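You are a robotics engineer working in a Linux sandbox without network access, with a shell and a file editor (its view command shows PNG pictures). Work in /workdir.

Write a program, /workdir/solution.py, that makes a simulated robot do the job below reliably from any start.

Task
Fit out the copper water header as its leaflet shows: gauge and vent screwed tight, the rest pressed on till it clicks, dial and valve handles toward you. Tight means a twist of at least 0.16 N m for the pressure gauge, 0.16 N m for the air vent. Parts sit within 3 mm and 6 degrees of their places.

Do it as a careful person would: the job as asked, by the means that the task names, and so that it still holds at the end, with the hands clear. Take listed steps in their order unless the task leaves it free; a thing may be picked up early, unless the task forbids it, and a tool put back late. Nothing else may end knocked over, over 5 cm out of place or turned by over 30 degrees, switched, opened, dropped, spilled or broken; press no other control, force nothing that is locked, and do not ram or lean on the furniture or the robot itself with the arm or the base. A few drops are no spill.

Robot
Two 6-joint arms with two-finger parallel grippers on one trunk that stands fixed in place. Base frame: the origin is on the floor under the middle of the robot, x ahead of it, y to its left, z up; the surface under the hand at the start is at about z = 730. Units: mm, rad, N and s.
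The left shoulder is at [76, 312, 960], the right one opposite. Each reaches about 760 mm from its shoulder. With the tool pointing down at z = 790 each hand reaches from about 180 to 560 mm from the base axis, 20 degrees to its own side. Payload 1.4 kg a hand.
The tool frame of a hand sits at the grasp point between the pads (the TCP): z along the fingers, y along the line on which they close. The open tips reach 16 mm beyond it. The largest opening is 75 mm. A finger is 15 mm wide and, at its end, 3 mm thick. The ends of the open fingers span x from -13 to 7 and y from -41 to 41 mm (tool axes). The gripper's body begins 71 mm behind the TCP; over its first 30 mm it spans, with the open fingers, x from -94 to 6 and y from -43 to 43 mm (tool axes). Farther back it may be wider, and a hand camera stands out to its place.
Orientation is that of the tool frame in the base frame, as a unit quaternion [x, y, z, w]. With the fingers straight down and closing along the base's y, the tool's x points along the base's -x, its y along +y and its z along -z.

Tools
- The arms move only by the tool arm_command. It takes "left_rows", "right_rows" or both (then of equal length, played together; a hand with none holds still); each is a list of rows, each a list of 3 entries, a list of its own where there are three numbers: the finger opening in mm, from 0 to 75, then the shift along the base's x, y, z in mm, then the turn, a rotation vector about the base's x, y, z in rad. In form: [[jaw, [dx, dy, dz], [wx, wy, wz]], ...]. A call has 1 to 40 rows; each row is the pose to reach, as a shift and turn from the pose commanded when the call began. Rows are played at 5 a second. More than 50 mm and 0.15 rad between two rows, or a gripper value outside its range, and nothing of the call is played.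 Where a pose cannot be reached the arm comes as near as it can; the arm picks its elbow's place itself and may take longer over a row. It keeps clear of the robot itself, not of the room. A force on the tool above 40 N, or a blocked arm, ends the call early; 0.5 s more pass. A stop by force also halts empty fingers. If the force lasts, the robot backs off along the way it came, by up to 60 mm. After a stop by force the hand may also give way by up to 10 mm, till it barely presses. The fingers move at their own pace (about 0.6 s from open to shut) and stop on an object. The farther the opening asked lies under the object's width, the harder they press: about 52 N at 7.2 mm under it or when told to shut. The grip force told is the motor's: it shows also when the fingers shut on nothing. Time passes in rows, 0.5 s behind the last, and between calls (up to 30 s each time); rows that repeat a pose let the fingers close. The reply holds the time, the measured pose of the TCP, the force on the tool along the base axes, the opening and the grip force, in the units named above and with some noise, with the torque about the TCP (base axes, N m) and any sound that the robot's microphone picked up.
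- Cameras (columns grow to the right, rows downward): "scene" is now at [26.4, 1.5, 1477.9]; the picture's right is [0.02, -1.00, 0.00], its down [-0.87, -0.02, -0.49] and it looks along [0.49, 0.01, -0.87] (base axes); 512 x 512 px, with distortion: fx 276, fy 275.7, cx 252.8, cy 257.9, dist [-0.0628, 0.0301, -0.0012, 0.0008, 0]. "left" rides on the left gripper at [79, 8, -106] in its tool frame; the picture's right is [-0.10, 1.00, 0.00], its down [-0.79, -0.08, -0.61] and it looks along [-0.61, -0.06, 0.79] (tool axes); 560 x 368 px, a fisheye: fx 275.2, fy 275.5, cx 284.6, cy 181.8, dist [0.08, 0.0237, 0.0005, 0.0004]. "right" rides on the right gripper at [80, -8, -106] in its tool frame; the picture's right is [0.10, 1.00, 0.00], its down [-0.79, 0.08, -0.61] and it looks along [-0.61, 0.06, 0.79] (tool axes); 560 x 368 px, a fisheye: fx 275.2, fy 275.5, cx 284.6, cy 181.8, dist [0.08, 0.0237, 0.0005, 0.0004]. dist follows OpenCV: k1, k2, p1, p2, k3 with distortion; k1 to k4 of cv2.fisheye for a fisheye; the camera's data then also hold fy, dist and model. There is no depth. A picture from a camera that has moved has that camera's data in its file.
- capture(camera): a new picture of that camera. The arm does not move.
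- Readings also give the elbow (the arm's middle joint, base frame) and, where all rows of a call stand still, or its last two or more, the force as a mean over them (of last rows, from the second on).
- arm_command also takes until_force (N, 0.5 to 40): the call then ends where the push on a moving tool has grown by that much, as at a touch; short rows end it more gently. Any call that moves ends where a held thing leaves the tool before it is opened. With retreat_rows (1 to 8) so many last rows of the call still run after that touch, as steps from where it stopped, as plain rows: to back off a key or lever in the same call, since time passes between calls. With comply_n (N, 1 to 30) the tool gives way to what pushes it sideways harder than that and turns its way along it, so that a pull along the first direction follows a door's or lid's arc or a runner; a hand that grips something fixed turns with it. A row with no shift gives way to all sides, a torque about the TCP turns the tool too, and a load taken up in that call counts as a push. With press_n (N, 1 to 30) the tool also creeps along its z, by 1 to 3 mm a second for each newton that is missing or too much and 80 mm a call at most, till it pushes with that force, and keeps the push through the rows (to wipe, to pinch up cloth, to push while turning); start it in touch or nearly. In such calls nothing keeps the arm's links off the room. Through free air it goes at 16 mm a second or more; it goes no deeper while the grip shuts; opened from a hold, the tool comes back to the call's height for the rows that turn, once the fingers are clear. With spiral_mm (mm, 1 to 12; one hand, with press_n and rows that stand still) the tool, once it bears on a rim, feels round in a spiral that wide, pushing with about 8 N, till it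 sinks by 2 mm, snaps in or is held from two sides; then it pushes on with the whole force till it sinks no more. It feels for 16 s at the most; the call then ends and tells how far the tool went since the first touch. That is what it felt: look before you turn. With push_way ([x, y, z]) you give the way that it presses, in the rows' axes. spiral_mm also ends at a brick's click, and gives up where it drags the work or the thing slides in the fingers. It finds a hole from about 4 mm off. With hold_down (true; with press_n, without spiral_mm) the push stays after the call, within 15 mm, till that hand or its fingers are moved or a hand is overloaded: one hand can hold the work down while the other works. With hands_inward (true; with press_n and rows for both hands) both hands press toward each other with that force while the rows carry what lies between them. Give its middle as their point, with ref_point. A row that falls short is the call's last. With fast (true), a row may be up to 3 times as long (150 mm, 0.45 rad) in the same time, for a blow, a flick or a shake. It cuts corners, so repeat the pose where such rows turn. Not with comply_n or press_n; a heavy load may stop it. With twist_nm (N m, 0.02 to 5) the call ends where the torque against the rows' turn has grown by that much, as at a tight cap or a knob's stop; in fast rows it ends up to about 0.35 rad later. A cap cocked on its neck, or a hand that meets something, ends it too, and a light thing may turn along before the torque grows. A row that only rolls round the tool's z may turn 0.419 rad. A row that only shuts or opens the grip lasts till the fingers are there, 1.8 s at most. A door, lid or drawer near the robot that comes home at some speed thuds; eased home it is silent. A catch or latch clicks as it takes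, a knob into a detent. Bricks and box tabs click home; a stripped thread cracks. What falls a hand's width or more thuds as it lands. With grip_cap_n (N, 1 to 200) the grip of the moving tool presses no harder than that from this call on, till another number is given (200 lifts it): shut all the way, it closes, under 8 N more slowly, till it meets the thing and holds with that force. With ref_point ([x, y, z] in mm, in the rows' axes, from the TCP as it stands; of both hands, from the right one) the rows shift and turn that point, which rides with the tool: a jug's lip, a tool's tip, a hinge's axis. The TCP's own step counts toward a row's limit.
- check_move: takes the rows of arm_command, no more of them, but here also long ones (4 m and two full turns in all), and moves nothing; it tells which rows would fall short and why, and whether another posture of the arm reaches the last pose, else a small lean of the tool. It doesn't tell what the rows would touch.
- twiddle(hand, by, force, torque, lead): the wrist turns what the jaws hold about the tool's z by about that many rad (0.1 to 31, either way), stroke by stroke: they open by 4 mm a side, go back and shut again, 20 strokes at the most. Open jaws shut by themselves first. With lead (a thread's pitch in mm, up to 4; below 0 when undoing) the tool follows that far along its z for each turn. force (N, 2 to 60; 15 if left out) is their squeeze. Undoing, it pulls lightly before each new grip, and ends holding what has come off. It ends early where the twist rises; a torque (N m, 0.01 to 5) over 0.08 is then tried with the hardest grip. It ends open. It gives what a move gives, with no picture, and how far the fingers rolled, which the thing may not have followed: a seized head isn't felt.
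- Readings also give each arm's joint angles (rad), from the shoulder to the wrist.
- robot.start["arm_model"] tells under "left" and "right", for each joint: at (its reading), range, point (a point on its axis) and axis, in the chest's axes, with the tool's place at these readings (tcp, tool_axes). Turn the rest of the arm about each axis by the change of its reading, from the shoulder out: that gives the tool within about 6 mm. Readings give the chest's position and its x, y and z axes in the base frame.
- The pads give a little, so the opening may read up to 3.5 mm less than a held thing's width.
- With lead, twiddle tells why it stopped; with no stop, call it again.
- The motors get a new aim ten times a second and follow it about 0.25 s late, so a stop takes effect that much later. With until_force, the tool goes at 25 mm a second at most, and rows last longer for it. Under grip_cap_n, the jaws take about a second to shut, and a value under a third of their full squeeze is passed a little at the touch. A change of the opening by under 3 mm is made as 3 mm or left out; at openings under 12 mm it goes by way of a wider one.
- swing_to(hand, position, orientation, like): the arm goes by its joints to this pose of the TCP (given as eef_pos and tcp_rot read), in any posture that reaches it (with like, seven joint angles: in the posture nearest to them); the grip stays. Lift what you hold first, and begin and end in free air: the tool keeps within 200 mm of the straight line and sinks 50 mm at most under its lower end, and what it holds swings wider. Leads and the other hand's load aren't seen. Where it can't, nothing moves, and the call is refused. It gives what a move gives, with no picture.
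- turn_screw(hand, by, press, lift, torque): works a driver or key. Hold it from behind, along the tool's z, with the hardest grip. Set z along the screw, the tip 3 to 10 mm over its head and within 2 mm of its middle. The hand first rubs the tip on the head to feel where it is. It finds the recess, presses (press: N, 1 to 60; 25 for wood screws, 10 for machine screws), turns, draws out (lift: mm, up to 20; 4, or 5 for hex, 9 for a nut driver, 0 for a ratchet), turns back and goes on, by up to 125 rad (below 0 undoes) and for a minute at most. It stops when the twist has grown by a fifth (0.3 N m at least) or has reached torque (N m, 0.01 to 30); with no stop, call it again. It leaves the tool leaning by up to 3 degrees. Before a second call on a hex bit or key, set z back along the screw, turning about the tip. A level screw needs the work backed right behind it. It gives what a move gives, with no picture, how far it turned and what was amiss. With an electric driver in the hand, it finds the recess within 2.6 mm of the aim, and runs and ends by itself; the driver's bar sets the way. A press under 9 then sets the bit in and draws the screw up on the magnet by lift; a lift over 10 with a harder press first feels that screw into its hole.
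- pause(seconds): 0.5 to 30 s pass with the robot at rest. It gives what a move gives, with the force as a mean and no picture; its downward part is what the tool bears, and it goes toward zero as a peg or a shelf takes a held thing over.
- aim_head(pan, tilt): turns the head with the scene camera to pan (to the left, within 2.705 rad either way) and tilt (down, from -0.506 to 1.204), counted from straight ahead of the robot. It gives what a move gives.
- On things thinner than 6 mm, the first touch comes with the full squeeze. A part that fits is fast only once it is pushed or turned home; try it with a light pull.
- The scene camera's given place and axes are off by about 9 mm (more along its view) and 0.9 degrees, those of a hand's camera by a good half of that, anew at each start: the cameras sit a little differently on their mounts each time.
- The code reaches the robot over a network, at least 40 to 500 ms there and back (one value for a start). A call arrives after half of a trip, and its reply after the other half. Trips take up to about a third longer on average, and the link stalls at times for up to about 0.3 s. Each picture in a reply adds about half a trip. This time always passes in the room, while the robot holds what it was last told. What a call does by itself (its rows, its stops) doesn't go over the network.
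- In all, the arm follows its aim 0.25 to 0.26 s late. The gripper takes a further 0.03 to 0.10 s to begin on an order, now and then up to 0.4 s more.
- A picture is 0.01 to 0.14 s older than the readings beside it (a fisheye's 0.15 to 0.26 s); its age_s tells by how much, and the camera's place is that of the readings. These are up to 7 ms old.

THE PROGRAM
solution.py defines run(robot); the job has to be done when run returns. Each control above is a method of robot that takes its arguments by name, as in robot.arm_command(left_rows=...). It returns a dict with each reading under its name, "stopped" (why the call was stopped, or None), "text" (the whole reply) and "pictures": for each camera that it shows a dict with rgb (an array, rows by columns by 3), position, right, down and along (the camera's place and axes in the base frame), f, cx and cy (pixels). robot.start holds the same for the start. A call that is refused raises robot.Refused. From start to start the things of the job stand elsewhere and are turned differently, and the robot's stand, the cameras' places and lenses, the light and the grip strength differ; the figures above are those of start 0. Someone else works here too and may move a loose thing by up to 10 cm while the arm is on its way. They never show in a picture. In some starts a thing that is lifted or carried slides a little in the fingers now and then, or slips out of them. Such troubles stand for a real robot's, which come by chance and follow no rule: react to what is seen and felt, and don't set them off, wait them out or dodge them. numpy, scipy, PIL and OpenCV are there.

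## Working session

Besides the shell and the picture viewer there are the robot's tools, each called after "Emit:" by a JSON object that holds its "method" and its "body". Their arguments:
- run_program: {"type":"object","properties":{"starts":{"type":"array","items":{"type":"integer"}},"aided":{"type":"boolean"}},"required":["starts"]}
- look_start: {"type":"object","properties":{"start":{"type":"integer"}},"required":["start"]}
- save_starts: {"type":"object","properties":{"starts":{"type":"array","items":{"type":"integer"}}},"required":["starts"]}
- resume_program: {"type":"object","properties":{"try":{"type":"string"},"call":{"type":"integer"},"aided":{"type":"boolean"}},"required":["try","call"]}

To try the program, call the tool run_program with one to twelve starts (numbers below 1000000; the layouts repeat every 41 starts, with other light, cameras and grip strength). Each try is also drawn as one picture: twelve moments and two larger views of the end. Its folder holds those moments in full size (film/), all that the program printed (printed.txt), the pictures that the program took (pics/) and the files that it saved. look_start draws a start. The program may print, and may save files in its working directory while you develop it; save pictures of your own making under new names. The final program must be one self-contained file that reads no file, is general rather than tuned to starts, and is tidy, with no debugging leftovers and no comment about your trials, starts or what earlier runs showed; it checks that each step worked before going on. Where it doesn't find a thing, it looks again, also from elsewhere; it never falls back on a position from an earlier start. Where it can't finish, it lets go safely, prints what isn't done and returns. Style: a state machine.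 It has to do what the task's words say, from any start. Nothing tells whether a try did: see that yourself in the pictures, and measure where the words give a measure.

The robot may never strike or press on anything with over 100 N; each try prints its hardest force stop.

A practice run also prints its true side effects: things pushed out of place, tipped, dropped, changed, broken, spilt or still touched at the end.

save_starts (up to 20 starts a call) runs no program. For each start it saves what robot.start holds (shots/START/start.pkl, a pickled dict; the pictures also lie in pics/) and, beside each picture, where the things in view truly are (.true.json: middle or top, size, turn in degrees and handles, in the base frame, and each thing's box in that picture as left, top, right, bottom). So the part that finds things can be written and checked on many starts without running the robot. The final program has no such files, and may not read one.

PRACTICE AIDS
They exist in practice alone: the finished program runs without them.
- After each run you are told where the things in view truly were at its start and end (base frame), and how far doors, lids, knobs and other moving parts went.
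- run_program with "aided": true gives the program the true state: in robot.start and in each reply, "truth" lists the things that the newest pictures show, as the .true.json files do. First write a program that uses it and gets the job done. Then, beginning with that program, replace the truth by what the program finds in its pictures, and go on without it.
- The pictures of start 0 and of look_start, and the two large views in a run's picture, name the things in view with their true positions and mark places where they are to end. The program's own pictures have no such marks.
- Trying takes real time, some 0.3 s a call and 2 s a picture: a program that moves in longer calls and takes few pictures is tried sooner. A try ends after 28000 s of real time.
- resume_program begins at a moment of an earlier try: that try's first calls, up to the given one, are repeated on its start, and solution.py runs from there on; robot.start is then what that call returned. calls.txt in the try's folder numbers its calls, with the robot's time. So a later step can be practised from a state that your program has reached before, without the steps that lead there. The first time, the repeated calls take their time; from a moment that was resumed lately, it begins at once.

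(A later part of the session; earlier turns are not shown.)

```bash
cd /workdir && cat src/i_hands.py src/j_workplace.py
```

```text
# --------------------------------------------------------------------------
# A hand: its moves, its grip and its camera.
# --------------------------------------------------------------------------

PARKED = np.array([-1.65, -0.1, 1.75, 1.3, np.pi / 2, 0.0])
NO_LOAD = np.empty((0, 4))
TOUCH, BUMP, PRESS_LIMIT = 7.0, 11.0, 35.0  # N upward on the tool
FLEX = 0.35  # mm that the reading sinks beyond the tool for each N


class Trouble(Exception):
    """A step didn't work out; the text tells how."""


class Hand:
    """Poses here are true ones, as far as the arm's geometry is known, unless they are called readings.

    The aim is the reading at which the arm would be free of strain."""

    def __init__(self, robot, side):
        self.robot, self.side, self.arm = robot, side, Arm(side)
        self.q = self.part = self.grasp = self.taken = None
        self.clicked, self.sure = False, 0.0
        self.read(robot.start)
        self.aim, self.jaw = self.reading, min(self.width, OPEN)
        mount = inv(self.reading) @ stated_pose(robot.start["pictures"][side])
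        self.fingers = Thing(finger_shape(self.width), inv(mount), spread_of(4.5, 0.4 * DEG))

    def read(self, reply):
        side, before = self.side, self.q
        axes = forward(side, np.delete(reply[side + "_joint angles"], 2))[:3, :3]
        self.reading = pose(reply[side + "_eef_pos"], axes)
        self.q = inverse(side, self.reading)[0]
        self.width = reply[side + "_grip_width"]
        self.force, self.moment = np.array(reply[side + "_force"]), np.array(reply[side + "_moment"])
        self.clicked |= any(sound in str(reply.get("heard")) for sound in ("snap", "click"))
        if before is not None:
            self.arm.moved(np.abs(self.q - before).max())

    @property
    def tool(self):
        return self.arm.tool(self.q)

    @property
    def mount(self):
        return inv(self.fingers.pose)

    @property
    def held(self):
        """The pose of the part in the fingers."""
        return self.tool @ inv(self.grasp)

    @property
    def load(self):
        return self.part.kind.load(self.grasp) if self.part else NO_LOAD

    # ---- rows

    def play(self, readings, **options):
        """Sends the aim through these readings; tells whether it got to the last one without a stop."""
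        readings = np.vstack([line(a, b, 46, 0.14) for a, b in zip([self.aim, *readings], readings)])
        while len(readings):
            moves = difference(readings[:40], self.aim, self.aim[:3, 3])
            count = max(1, int(np.cumprod(np.linalg.norm(moves[:, 3:], axis=1) < 2.6).sum()))
            rows = [[float(self.jaw), m[:3].tolist(), m[3:].tolist()] for m in moves[:count]]
            reply = self.robot.arm_command(**{self.side + "_rows": rows}, **options)
            self.read(reply)
            self.aim, readings = readings[count - 1], readings[count:]
            stopped = reply["stopped"] or any("out of reach" in key for key in reply)
            if stopped:
                strain = lag(self.side, self.q, self.reading[:3, 3], self.force, self.moment)
                self.aim = forward(self.side, self.q - strain)
            if self.part and self.jaw == 0 and self.width < 6:
                part, self.part = self.part, None
                part.pose = self.held
                part.lose()
                raise Trouble("the %s slipped out of the fingers" % part.name)
            if stopped:
                return False
        return True

    def run(self, readings):
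        if not self.play(np.array(readings)):
            raise Trouble("the %s hand was stopped" % self.side)

    def readings_for(self, poses):
        q, room = self.arm.solve(poses)
        if room.min() < -0.01:
            raise Trouble("a pose is out of the %s arm's reach" % self.side)
        return forward(self.side, q)

    def grip(self, jaw):
        self.jaw = jaw
        self.play(np.array([self.aim] * 2))

    # ---- moves through free air

    def glide(self, goal, step=12.0):
        """Goes straight to a pose, so many mm a row."""
        self.aim = self.reading
        self.run(self.readings_for(np.array([*line(self.tool, goal, step, step / 200), goal])))
        if abs(self.force[2]) > BUMP:
            raise Trouble("the %s hand met something" % self.side)

    def settle(self, goal, tolerance, step=12.0):
        """Glides on, against the joints' friction, till the readings put the tool at the goal."""
        for _ in range(5):
            self.glide(goal, step)
            miss = goal[:3, 3] - self.tool[:3, 3]
            if np.linalg.norm(miss * [1, 1, 0.7]) < tolerance:
                break

    def travel(self, room, goal, jaw=None):
        """Goes to a posture, or a pose, by a free way, and sets the opening on it."""
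        q = goal if goal.ndim == 1 else inverse(self.side, self.readings_for(goal))[0]
        jaw = self.jaw if jaw is None else jaw
        opening = self.width if self.part else max(jaw, self.jaw)
        for margin in (18, 9, 4):
            corners = plan_path(self.arm, room, self.q, q, opening, self.load, margin)
            if corners:
                break
        else:
            raise Trouble("no free way was found for the %s arm" % self.side)
        legs = [between(self.side, a, b, 22 if self.part else 36) for a, b in zip([self.q] + corners, corners)]
        self.jaw, self.aim = jaw, self.reading
        self.run(forward(self.side, np.vstack(legs + [q] * 2)))

    def way_out(self, room, start, jaw):
        """The best straight way, up to 45 mm long, on which the open fingers leave a pose or come to it."""
        back, front, steps = -start[:3, 2], start[:3, 0], np.array([7, 15, 28, 45])
        ways = unit(np.array([back + EZ, back, EZ, back + front, EZ + front / 2, EZ - front / 2]))
        q, ok = self.arm.solve(pose(ways[:, None] * steps[:, None]) @ start)
        gaps = np.minimum.accumulate(np.where(ok > 0.01, room.clearance(self.arm, q, jaw), -99), 1)[:, 2:]
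        way, length = np.unravel_index(np.argmax(np.minimum(gaps, 3) + [0, 1.5]), gaps.shape)
        return ways[way] * steps[2 + length]

    def headroom(self, room):
        """How far the hand itself can sink."""
        q, ok = self.arm.solve(pose(np.outer(-np.arange(2, 300, 2), EZ)) @ self.tool)
        return 2 * np.cumprod((ok > 0) & (room.clearance(self.arm, q, self.width) > 1)).sum()

    # ---- moves in touch with something

    def push(self, move, centre=None):
        """Moves the aim by a [shift, turn], wherever the tool has got to."""
        centre = self.aim[:3, 3] if centre is None else centre + self.reading[:3, 3] - self.tool[:3, 3]
        self.run([nudge(move[:3], move[3:], centre) @ self.aim] * 2)

    def relax(self):
        self.play(np.array([*line(self.aim, self.reading, 8, 0.05), self.reading]))

    def sink(self, depth, step=4.0, touch=np.inf):
        """Lowers the tool on its plumb line by a depth, or till it bears a force; tells whether it bears that."""
        start, count = self.tool, max(1, int(np.ceil(depth / step)))
        for _ in range(count):
            if self.force[2] > touch or self.clicked:
                return True
            drift = difference(start, self.tool, self.tool[:3, 3])
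            self.push(np.array([*np.clip(0.8 * drift[:2], -1.2, 1.2), -depth / count, *(0.5 * drift[3:])]))
        return self.force[2] > touch or self.clicked

    def dither(self, radius):
        """Rubs the tool round in a widening spiral and comes back to its middle."""
        share = np.sqrt(np.arange(1, 25) / 24)
        shifts = radius * share[:, None] * (turn(np.outer(6 * np.pi * share, EZ)) @ EX)
        self.run([*(pose(shifts) @ self.aim), self.aim])

    def bear_down(self, plumb, point, force):
        """Pushes straight down at a point with this force, while the tool keeps to a reading's plumb line.

        The wrist is far softer than the arm: a mere shift of the aim would push sideways too."""
        q = inverse(self.side, raised(plumb, self.reading[2, 3] - plumb[2, 3]))[0]
        strain = lag(self.side, q, point, force * EZ)
        aims = q - strain * np.array([[1, 1, 1, share, share, share] for share in np.linspace(1, 0, 9)])
        free = (np.minimum(aims - JOINT_LOW, JOINT_HIGH - aims).min(1) > 0.03) & (body_gap(self.side, aims, 30) > 8)
        aim = forward(self.side, aims[free.argmax() if free.any() else -1])
        return self.play(np.array([*line(self.aim, aim, 12, 0.06), aim]))

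    def press(self, point, way):
        """Pushes down at a point, harder and harder, till something clicks or the tool has gone a way."""
        plumb, point = self.reading, point + self.reading[:3, 3] - self.tool[:3, 3]
        floor = plumb[2, 3] + FLEX * self.force[2] - way
        for _ in range(18):
            if self.clicked or self.reading[2, 3] + FLEX * self.force[2] < floor:
                break
            if not self.bear_down(plumb, point, min(max(self.force[2], 4) + 5, PRESS_LIMIT)):
                break
        for force in (3, 0):
            self.bear_down(plumb, point, force)
        return self.clicked

    def stroke(self, poses, torque=None):
        """Runs through the poses of a stroke; tells whether it ended before the torque had grown by so much."""
        readings = self.readings_for(poses)[[*range(len(poses)), -1]]
        if torque:
            return self.play(readings, twist_nm=torque)
        self.run(readings)
        return True

    # ---- the camera

    def view(self):
        """A new picture at the pose that the readings give it; open fingers tell how the camera sits."""
        view = View(self.robot.capture(camera=self.side)["pictures"][self.side], np.eye(4))
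        fingers = self.fingers
        fingers.shape = finger_shape(round(self.width, 1))
        if not self.part and self.width > 55 and fingers.spread[0, 0] > 0.02:
            reaches = (24, 16, 10, 6, 3, 2, 2) if fingers.spread[0, 0] > 4 else (3, 2)
            fingers.spread = refine([view], [fingers], [fingers], reaches)[0] + spread_of(0.1, 0.03 * DEG)
        view.pose, view.spread, view.pivot = self.tool @ self.mount, self.arm.doubt(self.q), fingers.pose[:3, 3]
        view.riders = [Thing(fingers.shape, fingers.pose)]
        if self.part:
            view.riders.append(Thing(self.part.shape, fingers.pose @ inv(self.grasp)))
        return view
# --------------------------------------------------------------------------
# The workplace: what is known of it, and the looks that keep this up to date.
# --------------------------------------------------------------------------

VALVES = {"orange": (ORANGE, -75), "white": (WHITE, -25), "blue": (BLUE, 75), "red": (RED, 125)}
RACK_HOLES = pose([[x, 285, 6] for x in (-95, -45, 5, 55)])
FIRM = spread_of(0.01, 1e-4)


class Part(Thing):
    """A part of the kit: the materials that give it away, its step on the leaflet and its place on the header.

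    It has no pose while it isn't known where it is.  It is seated once it stands on its place, fast once it has
    clicked or is tight, and fitted once it also faces the right way."""

    def __init__(self, name, shape, keys, step, y, z, base=None):
        super().__init__(shape, None)
        self.name, self.kind, self.keys, self.step, self.base = name, kind_of(name.split()[-1]), keys, step, base
        self.place, self.last = pose([0, y, z]) @ spin(EZ, np.pi), None
        self.seated = self.fast = self.fitted = False
        self.efforts = self.searches = self.presses = 0
        self.turned, self.shunned = 0.0, []

    @property
    def captive(self):
        return self.fast or self.turned > 0

    def lay(self, T, spread):
        """Takes this pose; if it is near one of the part's rests, the part is taken to lie just so on the bench."""
        if self.kind.name == "pipe" and T[2, 2] < -0.5:
            T = T @ pose(2 * self.kind.middle) @ spin(EX, np.pi)
        middle = apply(T, self.kind.middle)
        for rest in self.kind.rests:
            up = rest[2, :3]
            if self.kind.round:
                up = np.append(unit(T[2, :2]) * np.hypot(*up[:2]), up[2])
            rise = BENCH_Z + apply(rest, self.kind.middle)[2] - middle[2]
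            if angle_between(up, T[2, :3]) < 5 * DEG and abs(rise) < 2.5:
                T = nudge(rise * EZ, np.cross(T[:3, :3] @ up, EZ), middle) @ T
                spread = np.linalg.inv(np.linalg.inv(spread) + np.diag(np.array([0, 0, 2, 60, 60, 0]) ** 2))
        self.pose, self.spread = T, spread

    def lose(self):
        self.last = self.last if self.pose is None else self.centre
        self.pose, self.seated, self.fitted = None, False, False

    def motion(self, start, end):
        """The motion from one of its poses to another; a round part's spin about its axis is left out."""
        if not self.kind.round:
            return end @ inv(start)
        middle = apply(start, self.kind.middle)
        swing = unit(np.cross(start[:3, 2], end[:3, 2])) * angle_between(start[:3, 2], end[:3, 2])
        return nudge(apply(end, self.kind.middle) - middle, swing, middle)

    def miss(self, T, goal):
        """The [shift of its lower end, turn] that brings the part from T to a goal."""
        return difference(self.motion(T, goal) @ T, T, T[:3, 3])


def kit():
    """The parts in the order of the leaflet's steps."""
    valves = [Part(c + " valve", valve_shape(key), [key], 3, y, 60) for c, (key, y) in VALVES.items()]
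    pipes = [Part(c + " pipe", pipe_shape(key), [key], 4, y, 102, valve)
             for (c, (key, y)), valve in zip(VALVES.items(), valves)]
    return [Part("pressure gauge", gauge_shape(), [BLACK, DIAL], 1, 190, 55),
            Part("air vent", vent_shape(), [BRASS], 1, -190, 55),
            Part("outer stop cap", cap_shape(), [BRASS], 2, -125, 60),
            Part("inner stop cap", cap_shape(), [BRASS], 2, 25, 60)] + valves + pipes


class Workplace:
    """The header is the anchor: once found it stays put, and the arms' errors take up the rest."""

    def __init__(self, robot):
        self.robot = robot
        self.hands = {side: Hand(robot, side) for side in SIGN}
        self.parts, self.fixed = kit(), [Thing(PLATE, np.eye(4))]
        self.header = self.leaflet = None
        self.hand = self.hands["left"]  # The one that moved last.

    def place(self, part):
        return self.header.pose @ part.place

    def twist(self, part):
        """How far a part has yet to turn about the upright to face as it should."""
        return 0.0 if part.kind.round else wrap(heading(self.place(part)[:3, 0]) - heading(part.pose[:3, 0]))

    def seat(self, part):
        """Notes whether a part stands on its place.

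        A thread ends whole turns from where it began, so a dial has to face the right way from the start."""
        x, y, z = part.pose[:3, 3] - self.place(part)[:3, 3]
        part.seated = np.hypot(x, y) < 6 and -5 < z < part.kind.entry - 2 and part.pose[2, 2] > np.cos(8 * DEG)
        if part.kind.threaded and not part.captive and abs(self.twist(part)) > 3.5 * DEG:
< truncated lines 309-347 >
...an=float(pan), tilt=tilt)
        picture = self.robot.capture(camera="scene")["pictures"]["scene"]
        return View(picture, stated_pose(picture), spread_of(6, 0.6 * DEG))

    def spot_header(self, view):
        """The header as a head picture shows it, or None."""
        copper = (view.shares[..., COPPER] > 128).astype(np.uint8)
        count, blobs = cv2.connectedComponents(cv2.dilate(copper, np.ones((7, 7))))
        sizes = np.bincount(blobs[copper > 0], minlength=count)
        for blob in [b for b in np.argsort(-sizes)[:3] if sizes[b] > 150]:
            points = view.on_level(np.argwhere((blobs == blob) & (copper > 0))[:, ::-1], BENCH_Z + 45)[:, :2]
            middle = points.mean(0)
            across = np.linalg.eigh(np.cov(points.T))[1][:, 0]
            T = pose([*middle, BENCH_Z]) @ spin(EZ, heading(across * np.sign(across @ middle)))
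            T = search(lambda poses, k: view.match(HEADER, poses, 7, 8 / (k + 1)), T, T[:3, 3],
                       spread_of([10, 30, 0.01], [1e-4, 1e-4, 2 * DEG], T))[0]
            header = Thing(HEADER, T, spread_of([20, 20, 0.01], [1e-4, 1e-4, 3 * DEG]))
            refine([view], [header], [header, view], (3, 2, 2))
            share, area = view.agreement([header], header)
            if share > 0.6 and area > 9000:
                return header
        return None

    def anchor(self, header, view):
        """Settles the header and its surroundings; the leaflet stands somewhere behind it."""
        header.spread = FIRM
        x, y, yaw = grid(np.arange(100, 300, 15), np.arange(-280, 260, 15), np.arange(-20, 21, 5) * DEG)
        poses = header.pose @ pose(np.stack([x, y, 0 * x], 1)) @ spin(EZ, yaw)
        self.header, self.leaflet = header, Thing(LEAFLET, poses[view.match(LEAFLET, poses, 24, 10).argmax()])
        self.fixed += [header, Thing(TIMBER, header.pose), self.leaflet]
        self.fit_leaflet([view], (8, 5, 3, 2))

    def fit_leaflet(self, views, reaches):
        self.leaflet.spread = spread_of([12, 12, 0.01], [1e-4, 1e-4, 4 * DEG])
        refine(views, self.scene(), [self.leaflet], reaches)
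        self.leaflet.spread = None

    # ---- looks with a hand's camera

    def look(self, hand, target=None, strained=False):
        """Takes a picture and corrects the arm, the held part and the loose parts in sight by it.

        A strained arm bends, so nothing is learnt about it then."""
        view, scene = hand.view(), self.scene()
        view.spread = view.spread + strained * spread_of(3, 0.8 * DEG)
        sighted = [p for p in scene if p in self.parts and view.lens.inside(view.pixels(p.centre), -30)]
        sighted.sort(key=lambda p: (p is not target, np.linalg.norm(p.centre - view.eye)))
        loose = [p for p in sighted if not p.fitted][:4]
        expected = [thing.pose for thing in [view] + loose]

        def score(poses, k):
            return sum(view.match(t.shape, expected[0] @ inv(poses) @ t.pose, 8, 9 / (k + 1))
                       for t in [self.header, *sighted])

        for wide in (np.trace(view.spread[3:, 3:]) > (1.2 * DEG) ** 2, True):
            for thing, T in zip([view] + loose, expected):
                thing.pose = T
            if wide:
                view.expect([])
                view.pose = search(score, view.pose, view.centre, 1.5 * view.spread + spread_of(2, DEG), 200, 7, 8)[0]
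            spreads = refine([view], scene, [view] + loose, (7, 4, 3, 2, 2), expected)
            sure, length = np.array([support(view, scene, t) for t in [self.header] + sighted[:1]]).T
            view.sure = sure @ length / (length.sum() + 1)
            if wide or view.sure > 0.55:
                break
        if view.sure < 0.3:
            for thing, T in zip([view] + loose, expected):
                thing.pose = T
        else:
            for part, spread in zip(loose, spreads[1:]):
                part.spread = spread + spread_of(0.5, 0.5 * DEG)
            if not strained:
                hand.arm.learn(hand.q, view.pose @ inv(hand.mount), spreads[0])
        if hand.part:
            self.fit_load(hand, view, scene)
        if view.sure > 0.4 or target:
            self.confirm([p for p in sighted if p is target or not p.seated], view, target)
        return view

    def fit_load(self, hand, view, scene):
        """Finds how the held part sits in the fingers; it may have slid along the pads or swung between them."""
        part, tool, view.riders = hand.part, view.pose @ inv(hand.mount), view.riders[:1]
        lever = np.eye(6)
        lever[:3, 3:] = np.cross(apply(tool @ inv(hand.taken), part.shape.centre) - tool[:3, 3], np.eye(3))

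        def fit(start, expected, slide, swing):
            own = spread_of(0.01, [1e-4, 1e-4, 3 * DEG], expected)
            load = Thing(part.shape, start, lever @ spread_of([slide, 0.4, slide], [DEG, swing, DEG], tool) @ lever.T + own)
            refine([view], scene + [load], [load], (4, 3, 2, 2), [expected])
            return support(view, scene + [load], load)[0], load.pose

        sure, T = fit(tool @ inv(hand.grasp), tool @ inv(hand.taken), 0.8, 1.5 * DEG)
        if sure < 0.6:
            view.expect(scene)
            wide = spread_of([5, 0.5, 5], [2 * DEG, 12 * DEG, 2 * DEG], tool) + spread_of(0.01, [1e-4, 1e-4, 8 * DEG], T)
            slid = search(lambda poses, k: view.match(part.shape, poses, 3.5, 4 / (k + 1)), T, tool[:3, 3], wide, pull=3)[0]
            surer, slid = fit(slid, slid, 3, 6 * DEG)
            if surer > max(sure + 0.2, 0.55):
                sure, T, hand.taken = surer, slid, inv(slid) @ tool
        part.pose, hand.grasp, hand.sure = T, inv(T) @ tool, sure

    def confirm(self, parts, view, target):
        """Parts that the picture doesn't show where they were are looked for nearby."""
        scene, gone = self.scene(), []
        for part in parts:
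            share, area = view.agreement(scene, part)
            if part is target and not part.captive:
                gone += [part] * bool(share < 0.6 or support(view, scene, part)[0] < 0.5)
            elif area > 400 and share < 0.25 and np.linalg.norm(part.centre - view.eye) < 400:
                gone.append(part)
        for part in gone:
            part.lose()
        for part in gone:
            self.find(part, [view], part.last, 130)

    def vantage(self, hand, room, target, distance, used):
        """The cost and the posture of the best look at a point; eyes used before are shunned."""
        arm, ahead = hand.arm, heading(target - shoulder(hand.side))
        azimuth, tilt, roll, aim, far = grid(ahead + np.arange(-3, 4) * 0.35, np.arange(-30, 41, 10) * DEG,
                                             [-1.2, -0.6, 0, 0.6, 1.2], np.array([16, 28]) * DEG, [0.85, 1, 1.25])
        T = tool_axes(azimuth, tilt, roll)
        ray = (T[:, :3, :3] @ np.stack([-np.sin(aim), 0 * aim, np.cos(aim)], 1)[..., None])[..., 0]
        eye = target - ray * (far * distance)[:, None]
        T[:, :3, 3] = eye - T[:, :3, :3] @ hand.mount[:3, 3]
        q, ok = arm.solve(T)
        cost = 2 * angle_between(ray, -EZ) ** 2 + 3 * np.abs(far - 1) + 0.5 * np.abs(roll) + 0.02 / np.abs(ok)
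        cost += 0.3 * np.abs(azimuth - ahead) + 0.3 * np.abs(q - hand.q).max(1)
        cost += sum(3 * np.exp(-(angle_between(eye - target, e - target) / 0.4) ** 2) for e in used)
        k = np.flatnonzero((ok > 0.05) & (T[:, 2, 3] > BENCH_Z + 100))
        k = k[np.argsort(cost[k])[:300]]
        k = k[room.clearance(arm, q[k], OPEN) > 22] if len(k) else k
        for i in k[:30]:
            if cast(self.fixed, eye[i], ray[i:i + 1])[0][0] > far[i] * distance - 30:
                return cost[i], q[i]
        return np.inf, None

    def look_at(self, target, used=(), sides=tuple(SIGN), distance=290.0):
        """The views, one or none, of a point by whichever hand can look at it best."""
        room = self.room()
        options = {side: self.vantage(self.hands[side], room, target, distance, used) for side in sides}
        side = min(sides, key=lambda s: options[s][0])
        if options[side][1] is None:
            return []
        hand = self.take(side)
        hand.travel(room, options[side][1], OPEN)
        return [self.look(hand)]

    def sweep(self, used=()):
        """Views of the whole bench round the header."""
        views = []
        for side, sign in SIGN.items():
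            for x, y in ((0, 60), (-140, 90), (-140, 270), (90, 270), (110, 90)):
                views += self.look_at(apply(self.header.pose, [x, sign * y, 15]), used, (side,) if x == 0 else tuple(SIGN))
        return views

    # ---- finding loose parts

    def homes(self, part):
        """Poses in which a part is held upright: on its place, if it was last seen there, and in the pipes' rack."""
        place, homes = self.place(part), []
        if part.last is not None and np.linalg.norm(part.last - apply(place, part.shape.centre)) < 30:
            rise, twist = grid(np.linspace(0, part.kind.entry / 2, 3), circle(1 if part.kind.round else 12))
            homes.append(pose(np.outer(rise, EZ)) @ place @ spin(EZ, twist))
        return homes + [self.header.pose @ RACK_HOLES] * (part.kind.name == "pipe")

    def clues(self, part, views, near, radius):
        """The part's homes, and a few points near which the pictures show its materials."""
        x, y = np.arange(BENCH_LOW[0] - 12, 270, 6.0), np.arange(BENCH_LOW[1] - 12, 380, 6.0)
        found = []
        for height, trust in ((15, 1.0), (45, 0.8), (70, 0.6)):
            points = apply(self.header.pose, np.stack(grid(x, y, [height]), 1))
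            total, weight = np.zeros(len(points)), 1.0
            for view in views:
                local = apply(inv(view.pose), points)
                votes = [view.votes(local, key, 7) for key in part.keys]
                _, seen, far = votes[0]
                closeness = np.minimum(300 / far, 1.5) * seen
                total, weight = total + closeness * sum(np.maximum(v[0] + 0.3, 0) for v in votes), weight + closeness
            total = total / weight * (near is None or np.linalg.norm((points - near)[:, :2], axis=1) < radius)
            peaks = total == cv2.dilate(total.reshape(len(x), len(y)), np.ones((7, 7))).ravel()
            found += [(total[i] * trust, points[i]) for i in np.flatnonzero(peaks & (total > 0.05))]
        clues = []
        for _, point in sorted(found, key=lambda f: -f[0]):
            if all(np.linalg.norm((point - c)[:2]) > 30 for c in clues):
                clues.append(point)
        return [apply(poses, part.kind.middle).mean(0) for poses in self.homes(part)] + clues[:5]

    def guesses(self, part, clue, odd):
        """Groups of poses to try near a clue: the part's usual rests, or any odd way of lying."""
        shape, kind = part.shape, part.kind
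        if odd:
            groups = np.split(pose(R=Rotation.random(480, 1).as_matrix()), 4)
        else:
            groups = [half for rest in kind.rests for half in np.array_split(kind.turned(rest, 20), 2) if len(half)]
        shifts = pose(np.stack(grid(*[np.arange(-2, 3) * (11 if odd else 9)] * 2, [0]), 1) + [*clue[:2], BENCH_Z])
        for i, T in enumerate(groups):
            lowest = apply(T, shape.surface(5)[0])[..., 2].min(1)
            rise = -lowest if i < 3 else np.maximum(14 - lowest, clue[2] - BENCH_Z - apply(T, shape.centre)[:, 2])
            T = pose(-apply(T, shape.centre) * [1, 1, 0] + np.outer(rise * odd, EZ)) @ T
            yield (shifts[:, None] @ T).reshape(-1, 4, 4)
        for poses in self.homes(part):
            if not odd and np.linalg.norm(apply(poses, kind.middle) - clue, axis=1).min() < 60:
                yield poses

    def polish(self, part, views, room, T, spread):
        """The part fitted to the pictures from a first guess, and its score."""
        shape, scene = part.shape, self.scene(part)
        points, homes = shape.surface(7)[0], np.vstack([self.place(part)[None], *self.homes(part)])[:, :3, 3]

        def score(poses, k):
            p = apply(poses, points)
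            gap = np.minimum(room.gaps(p, 0.0), p[..., 2] - BENCH_Z).min(1)
            gap = gap * (np.linalg.norm(poses[:, None, :3, 3] - homes, axis=2).min(1) > 6)
            votes = sum(v.match(shape, poses, 5 if k < 3 else 3.5, 4 / (k + 1)) for v in views)
            return votes / len(views) - 25 * np.maximum(np.abs(gap - 0.5) - 2, 0)

        thing = Thing(shape, search(score, T, apply(T, shape.centre), spread, 70, 5, 2)[0], spread)
        thing.spread = refine(views, scene + [thing], [thing], (3, 2, 2))[0] + spread_of(1, 1.5 * DEG)
        return score(thing.pose[None], 6)[0], thing

    def find(self, part, views, near=None, radius=170.0):
        """Looks for a lost part in some pictures, anywhere or near a point, and tells whether it is there."""
        scene, room, options = self.scene(), self.room(), []
        flat, loose = spread_of([4, 4, 0.4], np.array([1, 1, 8]) * DEG), spread_of(4, 12 * DEG)
        for view in views:
            view.expect(scene)
        for clue in self.clues(part, views, near, radius):
            seeing = [v for v in views if v.votes(apply(inv(v.pose), clue[None]), 0, 7)[1][0]
                      and v.lens.inside(v.pixels(clue), 15) and lookup(v.shares, v.pixels(clue), ROBOT) < 0.5]
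            seeing = sorted(seeing, key=lambda v: np.linalg.norm(v.eye - clue))[:3]

            def best_of(groups, count):
                scores = [sum(v.match(part.shape, poses, 8, 4) for v in seeing) for poses in groups]
                ranked = sorted(zip(scores, groups), key=lambda pair: -pair[0].max())
                return [poses[s.argmax()] for s, poses in ranked[:count] if s.max() > 0]

            def quality(thing):
                edges = np.array([support(v, scene + [thing], thing) for v in seeing])
                faces = np.array([v.agreement(scene + [thing], thing) for v in seeing])
                return min(edges.prod(1).sum() / (edges[:, 1].sum() + 10), faces.prod(1).sum() / (faces[:, 1].sum() + 50))

            starts = best_of(list(self.guesses(part, clue, False)), 4) if seeing else []
            if not starts:
                continue
            value, thing = max((self.polish(part, seeing, room, T, flat) for T in starts), key=lambda fit: fit[0])
            starts = [thing.pose]
            if quality(thing) < 0.8:
                starts += best_of(list(self.guesses(part, clue, True)), 3)
            fits = [self.polish(part, seeing, room, T, loose) for T in starts]
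            value, thing = max(fits + [(1.04 * value, thing)], key=lambda fit: fit[0])
            options.append((quality(thing), thing))
            if options[-1][0] > 0.75:
                break
        for view in views:
            view.expect(None)
        best, thing = max(options, key=lambda option: option[0], default=(0, None))
        if best > 0.5:
            part.lay(thing.pose, thing.spread)
            self.seat(part)
        return part.pose is not None
```

```bash
cd /workdir && cat src/a_geom.py src/c_things.py src/d_camera.py src/e_classifier.py src/f_fitting.py
```

```text
import base64
import zlib
from enum import Enum
from functools import lru_cache

import cv2
import numpy as np
from scipy.linalg import block_diag
from scipy.spatial import ConvexHull
from scipy.spatial.transform import Rotation

# --------------------------------------------------------------------------
# Poses are 4 x 4 matrices; lengths are in mm and angles in rad.
# --------------------------------------------------------------------------

EX, EY, EZ = np.eye(3)
DEG = np.pi / 180


def unit(v):
    return v / (np.linalg.norm(v, axis=-1, keepdims=True) + 1e-12)


def wrap(angle):
    return (angle + np.pi) % (2 * np.pi) - np.pi


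def angle_between(a, b):
    return np.arccos(np.clip((unit(a) * unit(b)).sum(-1), -1, 1))


def turn(rotvec):
    rotvec = np.asarray(rotvec, float)
    return Rotation.from_rotvec(rotvec.reshape(-1, 3)).as_matrix().reshape(rotvec.shape + (3,))


def rotvec_of(R):
    return Rotation.from_matrix(R[..., :3, :3].reshape(-1, 3, 3)).as_rotvec().reshape(R.shape[:-2] + (3,))


def pose(p=(0, 0, 0), R=np.eye(3)):
    p, R = np.asarray(p, float), np.asarray(R, float)
    T = np.zeros(np.broadcast_shapes(p.shape[:-1], R.shape[:-2]) + (4, 4))
    T[..., :3, :3], T[..., :3, 3], T[..., 3, 3] = R, p, 1
    return T


def spin(axis, angle):
    angle, K = np.asarray(angle, float)[..., None, None], np.cross(np.eye(3), axis)
    return pose(R=np.eye(3) + np.sin(angle) * K + (1 - np.cos(angle)) * (K @ K))


def inv(T):
    Rt = np.swapaxes(T[..., :3, :3], -1, -2)
    return pose(-(Rt @ T[..., :3, 3:])[..., 0], Rt)


def rigid(T):
    """The pose, rid of the rounding errors that would grow from fit to fit."""
    return pose(T[:3, 3], turn(rotvec_of(T)))


def apply(T, points):
    """Points (n, 3) moved by one pose, or by each of many poses."""
    points = np.asarray(points, float)
    if points.ndim == 1:
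        return T[..., :3, :3] @ points + T[..., :3, 3]
    return points @ np.swapaxes(T[..., :3, :3], -1, -2) + T[..., None, :3, 3]


def nudge(shift, rotvec, centre):
    """The motion that turns about centre and then shifts."""
    R = turn(rotvec)
    return pose(np.asarray(shift) + centre - R @ centre, R)


def spread_of(shift, turn_, axes=np.eye(3)):
    """The covariance of a [shift, turn] with these standard deviations along the axes."""
    return block_diag(*(axes[:3, :3] @ np.diag(np.broadcast_to(a, 3) ** 2) @ axes[:3, :3].T for a in (shift, turn_)))


def difference(T, origin, centre):
    """The [shift, turn] that nudge needs to bring origin to T."""
    motion = T @ inv(origin)
    return np.concatenate([apply(motion, centre) - centre, rotvec_of(motion)], -1)


def line(start, goal, step, swing):
    """Poses from start (left out) straight to goal, at most step and swing apart."""
    move = difference(goal, start, start[:3, 3])
    count = 1 + int(max(np.linalg.norm(move[:3]) / step, np.linalg.norm(move[3:]) / swing))
    moves = np.outer(np.arange(1, count + 1) / count, move)
    return nudge(moves[:, :3], moves[:, 3:], start[:3, 3]) @ start


def raised(T, height):
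    return pose([0, 0, height]) @ T


def frame_along(z, x_hint=EX):
    """A rotation whose z axis is z and whose x axis is near x_hint."""
    z = unit(np.asarray(z, float))
    y = np.cross(z, x_hint)
    y = unit(y if np.linalg.norm(y) > 1e-6 else np.cross(z, EY))
    return np.stack([np.cross(y, z), y, z], 1)


def heading(v):
    return np.arctan2(v[..., 1], v[..., 0])


def grid(*axes):
    """Every combination of the given values, as one flat array for each axis."""
    return [a.ravel() for a in np.meshgrid(*axes, indexing="ij")]
# --------------------------------------------------------------------------
# The kit.  A part's frame sits at its lower end, z along it, x toward its handle or dial.
# The header's frame sits on the bench under its middle, y toward the gauge's end.
# --------------------------------------------------------------------------

BENCH_Z = 730.0
STUB_TOP, SOCKET_TOP = 81.0, 65.0


def collet(material):
    return [Cone(0, 1, 12.9, 12.9, material, ends=((8.2, BORE), None)), Cone(1, 5.5, 13, 13, BLACK)]


def threaded_foot():
    return [Cone(0, 11, 5.6, 5.6, BRASS), hexagon(11, 23, 18, BRASS)]


def valve_shape(colour):
    return Shape(collet(colour) + [
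        Cone(5.5, 22, 12.9, 12.9, colour), Cone(22, 42, 12.6, 12.6, BRASS),
        Cone(42, 64, 12.9, 12.9, colour, ends=(None, (8.2, BORE))),
        Cone(12, 18.5, 3, 3, BRASS, pose([0, 0, 32], frame_along(EX, EZ))),
        rounded_box((18, 23), (-4, 4), (16, 48), 1.3, colour)])


def pipe_shape(colour):
    return Shape([Cone(0, 90, 7.7, 7.7, colour, ends=((5.7, BORE), (5.7, BORE)))])


def cap_shape():
    return Shape(collet(BRASS) + [Cone(5.5, 26.8, 12.9, 12.9, BRASS), Cone(26.8, 30, 12.9, 10, BRASS)])


def vent_shape():
    return Shape(threaded_foot() + [Cone(23, 26, 13, 15.8, BRASS), Cone(26, 60, 15.8, 15.8, BRASS),
                                    Cone(60, 63, 15.8, 13, BRASS), Cone(63, 72, 4.6, 4.6, RED)])


def gauge_shape():
    case = pose([0, 0, 51], frame_along(EX, EZ))
    return Shape(threaded_foot() + [
        Cone(23, 29, 5, 5, BRASS), Cone(-11, -9.5, 22.3, 23.8, BLACK, case), Cone(-9.5, 9.5, 23.8, 23.8, BLACK, case),
        Cone(9.5, 11, 23.8, 22.5, BLACK, case, (None, (21.9, DIAL)))])


def header_shape():
    solids = [Cone(-213, 213, 14.1, 14.1, COPPER, pose([0, 0, 33.1], frame_along(EY)))]
    for y in range(-125, 126, 50):
        at = pose([0, y, 0])
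        solids += [Cone(38, 53, 10.4, 10.4, COPPER, at), Cone(53, 55, 10.4, 8.4, COPPER, at),
                   Cone(55, STUB_TOP - 1, 7.7, 7.7, COPPER, at), Cone(STUB_TOP - 1, STUB_TOP, 7.7, 6.7, COPPER, at)]
    for side in (1, -1):
        solids += [Cone(38, SOCKET_TOP, 11.9, 11.9, BRASS, pose([0, 190 * side, 0]), (None, (6.5, BORE))),
                   rounded_box((-20, 20), (158 * side - 7.2, 158 * side + 7.2), (12, 49.7), 1.5, BLACK)]
    return Shape(solids)


HEADER = header_shape()
TIMBER = Shape([box((-30, 30), (-225, 225), (0, 14), WOOD), box((-125, 84), (265, 305), (0, 28), WOOD),
                box((-125, 84), (-305, -265), (0, 28), WOOD)])
LEAFLET = Shape([Block([[x + d, y, z] for x, z in ((0, 3), (143, 263)) for y in (-210, 210) for d in (0, 1)], PAPER)])
OTHER_KIT = Shape([box((-118, -92), (392, 418), (0, 15), OTHER), box((-48, -22), (392, 418), (0, 15), OTHER),
                   box((50, 100), (386, 409), (0, 31), OTHER), box((-165, 140), (460, 820), (0, 62), OTHER),
                   Block([[x, y, z] for x, z in ((195, 0), (338, 265), (390, 0)) for y in (370, 795)], OTHER)])
BENCH_LOW, BENCH_HIGH = np.array([-222.0, -350.0]), np.array([480.0, 868.0])
PLATE = Shape([box((-100, 156), (-436, 436), (790, 860), ROBOT)])
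# --------------------------------------------------------------------------
# Cameras
# --------------------------------------------------------------------------

class Lens:
    """Maps between pixels and directions in the camera's frame (x right, y down, z ahead)."""

    def __init__(self, picture):
        self.focal = np.array([picture["f"], picture["fy"]], np.float32)
        self.middle = np.array([picture["cx"], picture["cy"]], np.float32)
        self.dist, self.fisheye = [float(k) for k in picture["dist"]], picture["model"] == "fisheye"
        self.size = np.array(picture["rgb"].shape[1::-1])

    def _bend(self, x, y):
        k, r2 = self.dist, x * x + y * y
        if self.fisheye:
            gain = 1 + r2 * (k[0] + r2 * (k[1] + r2 * (k[2] + r2 * k[3])))
            return np.stack([x * gain, y * gain], -1)
        gain = 1 + r2 * (k[0] + r2 * (k[1] + r2 * k[4]))
        return np.stack([x * gain + 2 * k[2] * x * y + k[3] * (r2 + 2 * x * x),
                         y * gain + 2 * k[3] * x * y + k[2] * (r2 + 2 * y * y)], -1)

    def pixels(self, points):
        x, y, z = points[..., 0], points[..., 1], points[..., 2]
        if self.fisheye:
            r = np.hypot(x, y) + 1e-9
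            scale = np.arctan2(r, z) / r
        else:
            scale = 1 / np.maximum(z, 0.3 * np.hypot(x, y) + 1e-6)
        return self._bend(x * scale, y * scale) * self.focal + self.middle

    def rays(self, pixels):
        goal = (np.asarray(pixels, float) - self.middle) / self.focal
        p = goal.copy()
        for _ in range(8):
            p += 0.85 * (goal - self._bend(p[..., 0], p[..., 1]))
        if self.fisheye:
            a = np.linalg.norm(p, axis=-1, keepdims=True) + 1e-9
            return np.concatenate([p * np.sin(a) / a, np.cos(a)], -1)
        return unit(np.concatenate([p, np.ones_like(p[..., :1])], -1))

    def inside(self, pixels, margin=0):
        return ((pixels >= margin) & (pixels <= self.size - 1 - margin)).all(-1)


def stated_pose(picture):
    return rigid(pose(picture["position"], np.transpose([picture["right"], picture["down"], picture["along"]])))
# --------------------------------------------------------------------------
# A small U-Net tells each pixel's material.  Its weights stand at the end of this file.
# --------------------------------------------------------------------------

# Each layer's window (2 halves the picture), its inputs and its outputs.
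LAYERS = [(3, 3, 12), (2, 12, 24), (3, 24, 24), (2, 24, 32), (3, 32, 32), (2, 32, 32), (3, 32, 32), (3, 32, 32),
          (3, 32, 24), (3, 24, 12), (3, 12, 16), (1, 16, MATERIALS)]


@lru_cache(None)
def network():
    data, layers = zlib.decompress(base64.b85decode("".join(WEIGHTS.split()))), []
    for window, inputs, outputs in LAYERS:
        scale, bias = np.frombuffer(data, np.float32, 2 * outputs).reshape(2, outputs)
        steps = np.frombuffer(data, np.int8, window * window * inputs * outputs, 8 * outputs)
        layers.append((steps.reshape(window, window, inputs, outputs) * scale, bias))
        data = data[8 * outputs + len(steps):]
    return layers


def features(rgb):
    r, g, b = np.moveaxis(np.log(rgb.astype(np.float32) + 10), -1, 0)
    return np.stack([(r + g + b) / 2 - 7, 3 * (r - g) - 0.5, 2 * (g - b) - 0.5], -1)


def material_shares(rgb):
    """For each pixel, the share (0 to 255) that each material has in it."""
    layers = iter(network())

    def layer(x, floor=0.0):
        weights, bias = next(layers)
        n, (h, w) = len(weights), x.shape[:2]
        x, stride = np.pad(x, ((n // 3,), (n // 3,), (0,))), 2 if n == 2 else 1
        taps = (x[i:i + h:stride, j:j + w:stride] @ weights[i, j] for i in range(n) for j in range(n))
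        return np.maximum(sum(taps) + bias, floor)

    def doubled(x):
        return x.repeat(2, 0).repeat(2, 1)

    h, w = rgb.shape[:2]
    full = layer(features(np.pad(rgb, ((8, 8 + -h % 8), (8, 8 + -w % 8), (0, 0)), "edge")))
    half = layer(layer(full))
    quarter = layer(layer(half))
    x = layer(layer(layer(quarter)))
    for skipped in (quarter, half, full):
        x = layer(doubled(x) + skipped)
    x = layer(x, -np.inf)[8:8 + h, 8:8 + w]
    x = np.exp(x - x.max(-1, keepdims=True))
    return (255 * x / x.sum(-1, keepdims=True) + 0.5).astype(np.uint8)
# --------------------------------------------------------------------------
# Fitting shapes to pictures
# --------------------------------------------------------------------------

def lookup(maps, pixels, channels):
    """Bilinear values, from 0 to 1, of 8-bit maps (rows, columns, channels) at pixels."""
    h, w = maps.shape[:2]
    u, v = np.clip(pixels[..., 0], 0, w - 1.001), np.clip(pixels[..., 1], 0, h - 1.001)
    i, j = v.astype(int), u.astype(int)
    a, b = v - i, u - j
    return ((1 - a) * ((1 - b) * maps[i, j, channels] + b * maps[i, j + 1, channels])
            + a * ((1 - b) * maps[i + 1, j, channels] + b * maps[i + 1, j + 1, channels])) / 255


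class View:
    """A picture: each pixel's share of each material, and the pose of the camera that took it.

    Riders are things that move with the camera, posed in its frame; it turns about its pivot when refined."""

    ACROSS = np.array([-2.5, -1.5, -0.4, 0.4, 1.5, 2.5])

    def __init__(self, picture, T, spread=None, pivot=(0, 0, 0)):
        self.lens, self.shares = Lens(picture), material_shares(picture["rgb"])
        self.pose, self.spread, self.pivot, self.riders = T, spread, pivot, []
        self.expect(None)

    @property
    def eye(self):
        return self.pose[:3, 3]

    @property
    def centre(self):
        return apply(self.pose, self.pivot)

    def pixels(self, points):
        return self.lens.pixels((points - self.eye) @ self.pose[:3, :3])

    def rays(self, pixels):
        return self.lens.rays(pixels) @ self.pose[:3, :3].T

    def on_level(self, pixels, z):
        rays = self.rays(pixels)
        return self.eye + rays * ((z - self.eye[2]) / np.minimum(rays[..., 2:], -1e-3))

    def cast(self, scene, rays):
        return cast(list(scene) + [Thing(r.shape, self.pose @ r.pose) for r in self.riders], self.eye, rays)

    def expect(self, scene):
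        """From now on, what this scene (or nothing) hides or explains gets no vote."""
        self._votes, self._bar = {}, (255 - self.shares[..., ROBOT]) // 5 * 2
        self._depth = np.full(self._bar.shape, 1e4, np.float16)
        if scene is not None:
            depth, material = (a.repeat(2, 0).repeat(2, 1) for a in self.render(scene, 2)[1:3])
            (h, w), kit = self._bar.shape, np.where(material > ROBOT, material, ROBOT)[..., None]
            known = np.take_along_axis(self.shares, kit[:h, :w], 2)[..., 0] * (material[:h, :w] > ROBOT)
            self._bar, self._depth = np.maximum(self._bar, known), np.minimum(depth[:h, :w] + 8, self._depth)

    def votes(self, points, materials, blur):
        """How much the picture speaks for (+) or against (-) these materials at points in the camera's frame."""
        far = np.sqrt(np.einsum("...i,...i->...", points, points))
        blur = int(np.clip(np.rint(2 * np.log2(blur * self.lens.focal[0] / far.ravel()[::7].mean())), -2, 7))
        if blur not in self._votes:
            votes = cv2.GaussianBlur(self.shares.astype(np.int16) - self._bar[..., None], (0, 0), 2 ** (blur / 2))
            self._votes[blur] = (votes >> 1).astype(np.int8)
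        pixels = self.lens.pixels(points)
        u, v = (np.clip(pixels[..., i] + 0.5, 0, self.lens.size[i] - 1).astype(int) for i in (0, 1))
        seen = (np.abs(u - pixels[..., 0]) + np.abs(v - pixels[..., 1]) < 1.5) & (far < self._depth[v, u])
        return self._votes[blur][v, u, materials] * (seen / np.float32(127)), seen, far

    def match(self, shape, poses, step, blur):
        """For many poses of a shape, the votes summed over the area (mm2) that it would show."""
        points, normals, materials = shape.surface(step)
        sums = []
        for T in np.array_split(inv(self.pose) @ poses, len(poses) * len(points) // 60000 + 1):
            R = np.swapaxes(T[:, :3, :3], 1, 2).astype(np.float32)
            p, n = points.astype(np.float32) @ R + T[:, None, :3, 3].astype(np.float32), normals.astype(np.float32) @ R
            votes, _, far = self.votes(p, materials, blur)
            sums.append((votes * np.maximum(-np.einsum("ijk,ijk->ij", p, n), 0) / far).sum(1))
        return np.concatenate(sums) * step ** 2

    def render(self, scene, stride=1, window=None):
        """Pixels, and the depth, material and index of what the scene shows there."""
        low, high = window if window is not None else ((0, 0), self.lens.size)
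        pixels = np.stack(np.meshgrid(np.arange(low[0], high[0], stride), np.arange(low[1], high[1], stride)), -1)
        seen = self.cast(scene, self.rays(pixels.reshape(-1, 2)))
        return (pixels, *(a.reshape(pixels.shape[:2]) for a in seen))

    def agreement(self, scene, thing):
        """The share of a thing's visible pixels that show its material, and the area (mm2) that they cover."""
        px = self.pixels(apply(thing.pose, thing.shape.surface(6)[0]))
        low, high = np.maximum(px.min(0) - 4, 0).astype(int), np.minimum(px.max(0) + 5, self.lens.size).astype(int)
        if (high <= low).any():
            return 0.0, 0.0
        stride = 1 + int((high - low).max() / 100)
        pixels, depth, material, index = self.render(scene, stride, (low, high))
        own = index == scene.index(thing)
        shares = self.shares[pixels[own][:, 1], pixels[own][:, 0]] / 255
        free = 1 - shares[:, ROBOT]
        area = (free * (depth[own] * stride / self.lens.focal[0]) ** 2).sum()
        return shares[np.arange(len(shares)), material[own]].sum() / (free.sum() + 1e-6), area

    def contour(self, scene, things):
        """Where the things' materials should change: points, owners, pixels, normals and the materials across."""
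        points, tangents, owners = [], [], []
        for i, thing in enumerate(things):
            eye = apply(inv(thing.pose), self.eye)
            pixel = np.linalg.norm(thing.shape.centres - eye, axis=1).mean() / self.lens.focal[0]
            p, t = thing.shape.outline(eye, (2 + thing.shape.radius / 150) * pixel)
            points.append(apply(thing.pose, p))
            tangents.append(t @ thing.pose[:3, :3].T)
            owners.append(np.full(len(p), i))
        points, tangents, owners = map(np.concatenate, (points, tangents, owners))
        k = np.flatnonzero(self.lens.inside(self.pixels(points), 4))
        k = k[self.cast(scene, unit(points[k] - self.eye))[0] > np.linalg.norm(points[k] - self.eye, axis=1) - 1.5]
        pixels = self.pixels(points[k])
        normals = unit(self.pixels(points[k] + 0.2 * tangents[k]) - pixels)[:, ::-1] * [1, -1]
        across = pixels[:, None] + normals[:, None] * self.ACROSS[:, None]
        labels = self.cast(scene, self.rays(across.reshape(-1, 2)))[1].reshape(len(k), len(self.ACROSS))
        keep = labels[:, 2] != labels[:, 3]
        return points[k[keep]], owners[k[keep]], pixels[keep], normals[keep], labels[keep]

    def edges(self, pixels, normals, labels, reach):
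        """How far along their normals the picture has the contour points' edges, and how surely."""
        steps = np.arange(-reach - 2.5, reach + 3)
        line = pixels[:, None] + normals[:, None] * steps[:, None]
        own = np.where(labels[:, 2] >= 0, labels[:, 2], labels[:, 3])
        robot = lookup(self.shares, line, ROBOT) * (labels != ROBOT).all(1)[:, None]

        def share(label):
            material = np.where(label >= 0, label, own)[:, None]
            value = lookup(self.shares, line, material)
            return np.where(label[:, None] >= 0, value + robot * (material == BLACK), np.clip(1 - robot - value, 0, 1))

        profile = [share(labels[:, k]) for k in range(6)]
        shifts = np.arange(-reach, reach + 1)
        both = [sum(profile[k][:, k:k + len(shifts)] for k in half) / 3 for half in ((0, 1, 2), (3, 4, 5))]
        score = both[0] * both[1] * self.lens.inside(line[:, 2:2 + len(shifts)], 2)
        best = np.argmax(score * np.exp(-0.5 * (shifts / (1.2 * reach)) ** 2), 1)
        rows = np.arange(len(pixels))
        near = rows[:, None], best[:, None] + np.arange(1, 5)
        before, after = profile[2][near], profile[3][near]
        thick = (labels[:, 1] == labels[:, 2]) & (labels[:, 3] == labels[:, 4])
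        ramp = before / (before + after + 1e-6)
        offset = shifts[best] + np.where(thick, ramp.sum(1) - 2, ramp[:, 1:3].sum(1) - 1)
        return offset, np.clip(2 * score[rows, best] - 0.5, 0, 1) * np.where(thick, 1, 0.4)


def support(view, scene, thing):
    """The share of a thing's visible contour that lies on an edge of the picture, and that contour's length."""
    _, _, pixels, normals, labels = view.contour(scene, [thing])
    offset, sure = view.edges(pixels, normals, labels, 2)
    clear = (labels[:, 1] == labels[:, 2]) & (labels[:, 3] == labels[:, 4]) & (labels != ROBOT).all(1)
    clear &= lookup(view.shares, pixels, ROBOT) < 0.2
    return (np.minimum(2 * sure, 1) * (np.abs(offset) < 1.5))[clear].sum() / (clear.sum() + 1), clear.sum()


def refine(views, scene, free, reaches=(5, 3, 2, 2), expected=None):
    """Moves the free things and views till the contours lie on the pictures' edges; gives their new spreads.

    Each is drawn toward its expected pose (the present one, if left out) as its spread says."""
    expected = expected or [f.pose for f in free]
    prior = block_diag(*(np.linalg.inv(f.spread) for f in free))
    for reach in reaches:
        rows, offsets, weights = [], [], []
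        for view in views:
            things = [t for t in scene if t in free or (view in free and t.spread is not None)]
            points, owners, pixels, normals, labels = view.contour(scene, things)
            offset, sure = view.edges(pixels, normals, labels, reach)
            slope = np.stack([((view.pixels(points + 0.1 * e) - pixels) * normals).sum(1) / 0.1 for e in np.eye(3)], 1)
            J = np.zeros((len(points), len(free), 6))
            for i, f in enumerate(free):
                if f is view or f in things:
                    sign = -1 if f is view else (owners == things.index(f))[:, None]
                    J[:, i] = sign * np.hstack([slope, np.cross(points - f.centre, slope)])
            rows.append(J.reshape(len(points), len(prior)))
            offsets.append(offset)
            weights.append(sure)
        J, r, w = map(np.concatenate, (rows, offsets, weights))
        off = np.concatenate([difference(f.pose, T, apply(T @ inv(f.pose), f.centre)) for f, T in zip(free, expected)])
        step = np.zeros(len(prior))
        for scale in (reach, reach / 2, max(reach / 4, 0.7), max(reach / 6, 0.5)):
            weighted = J.T * (0.5 * w / (1 + ((r - J @ step) / scale) ** 2) ** 2)
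            information = weighted @ J + prior
            step = np.linalg.solve(information, weighted @ r - prior @ off)
        for f, move in zip(free, step.reshape(-1, 6)):
            f.pose = rigid(nudge(move[:3], move[3:], f.centre) @ f.pose)
    spread = np.linalg.inv(information)
    return [spread[i:i + 6, i:i + 6] for i in range(0, len(prior), 6)]


def search(score, T, centre, spread, count=160, rounds=5, pull=0.0):
    """Cross-entropy search round the pose T: the pose with the best score(poses, round), and that score."""
    rng, root = np.random.default_rng(0), np.linalg.cholesky(spread)
    best = mean = np.zeros(6)
    shape = np.eye(6)
    for k in range(rounds):
        tries = np.vstack([best, mean, mean + rng.normal(size=(count, 6)) @ shape.T])
        moves = tries @ root.T
        poses = nudge(moves[:, :3], moves[:, 3:], centre) @ T
        values = score(poses, k) - pull * (tries ** 2).sum(1)
        elite = tries[np.argsort(-values)[:max(8, count // 10)]]
        best, mean = elite[0], elite.mean(0)
        shape = np.linalg.cholesky(0.7 * np.cov(elite.T) + 0.3 * shape @ shape.T)
    return poses[values.argmax()], values.max()
```

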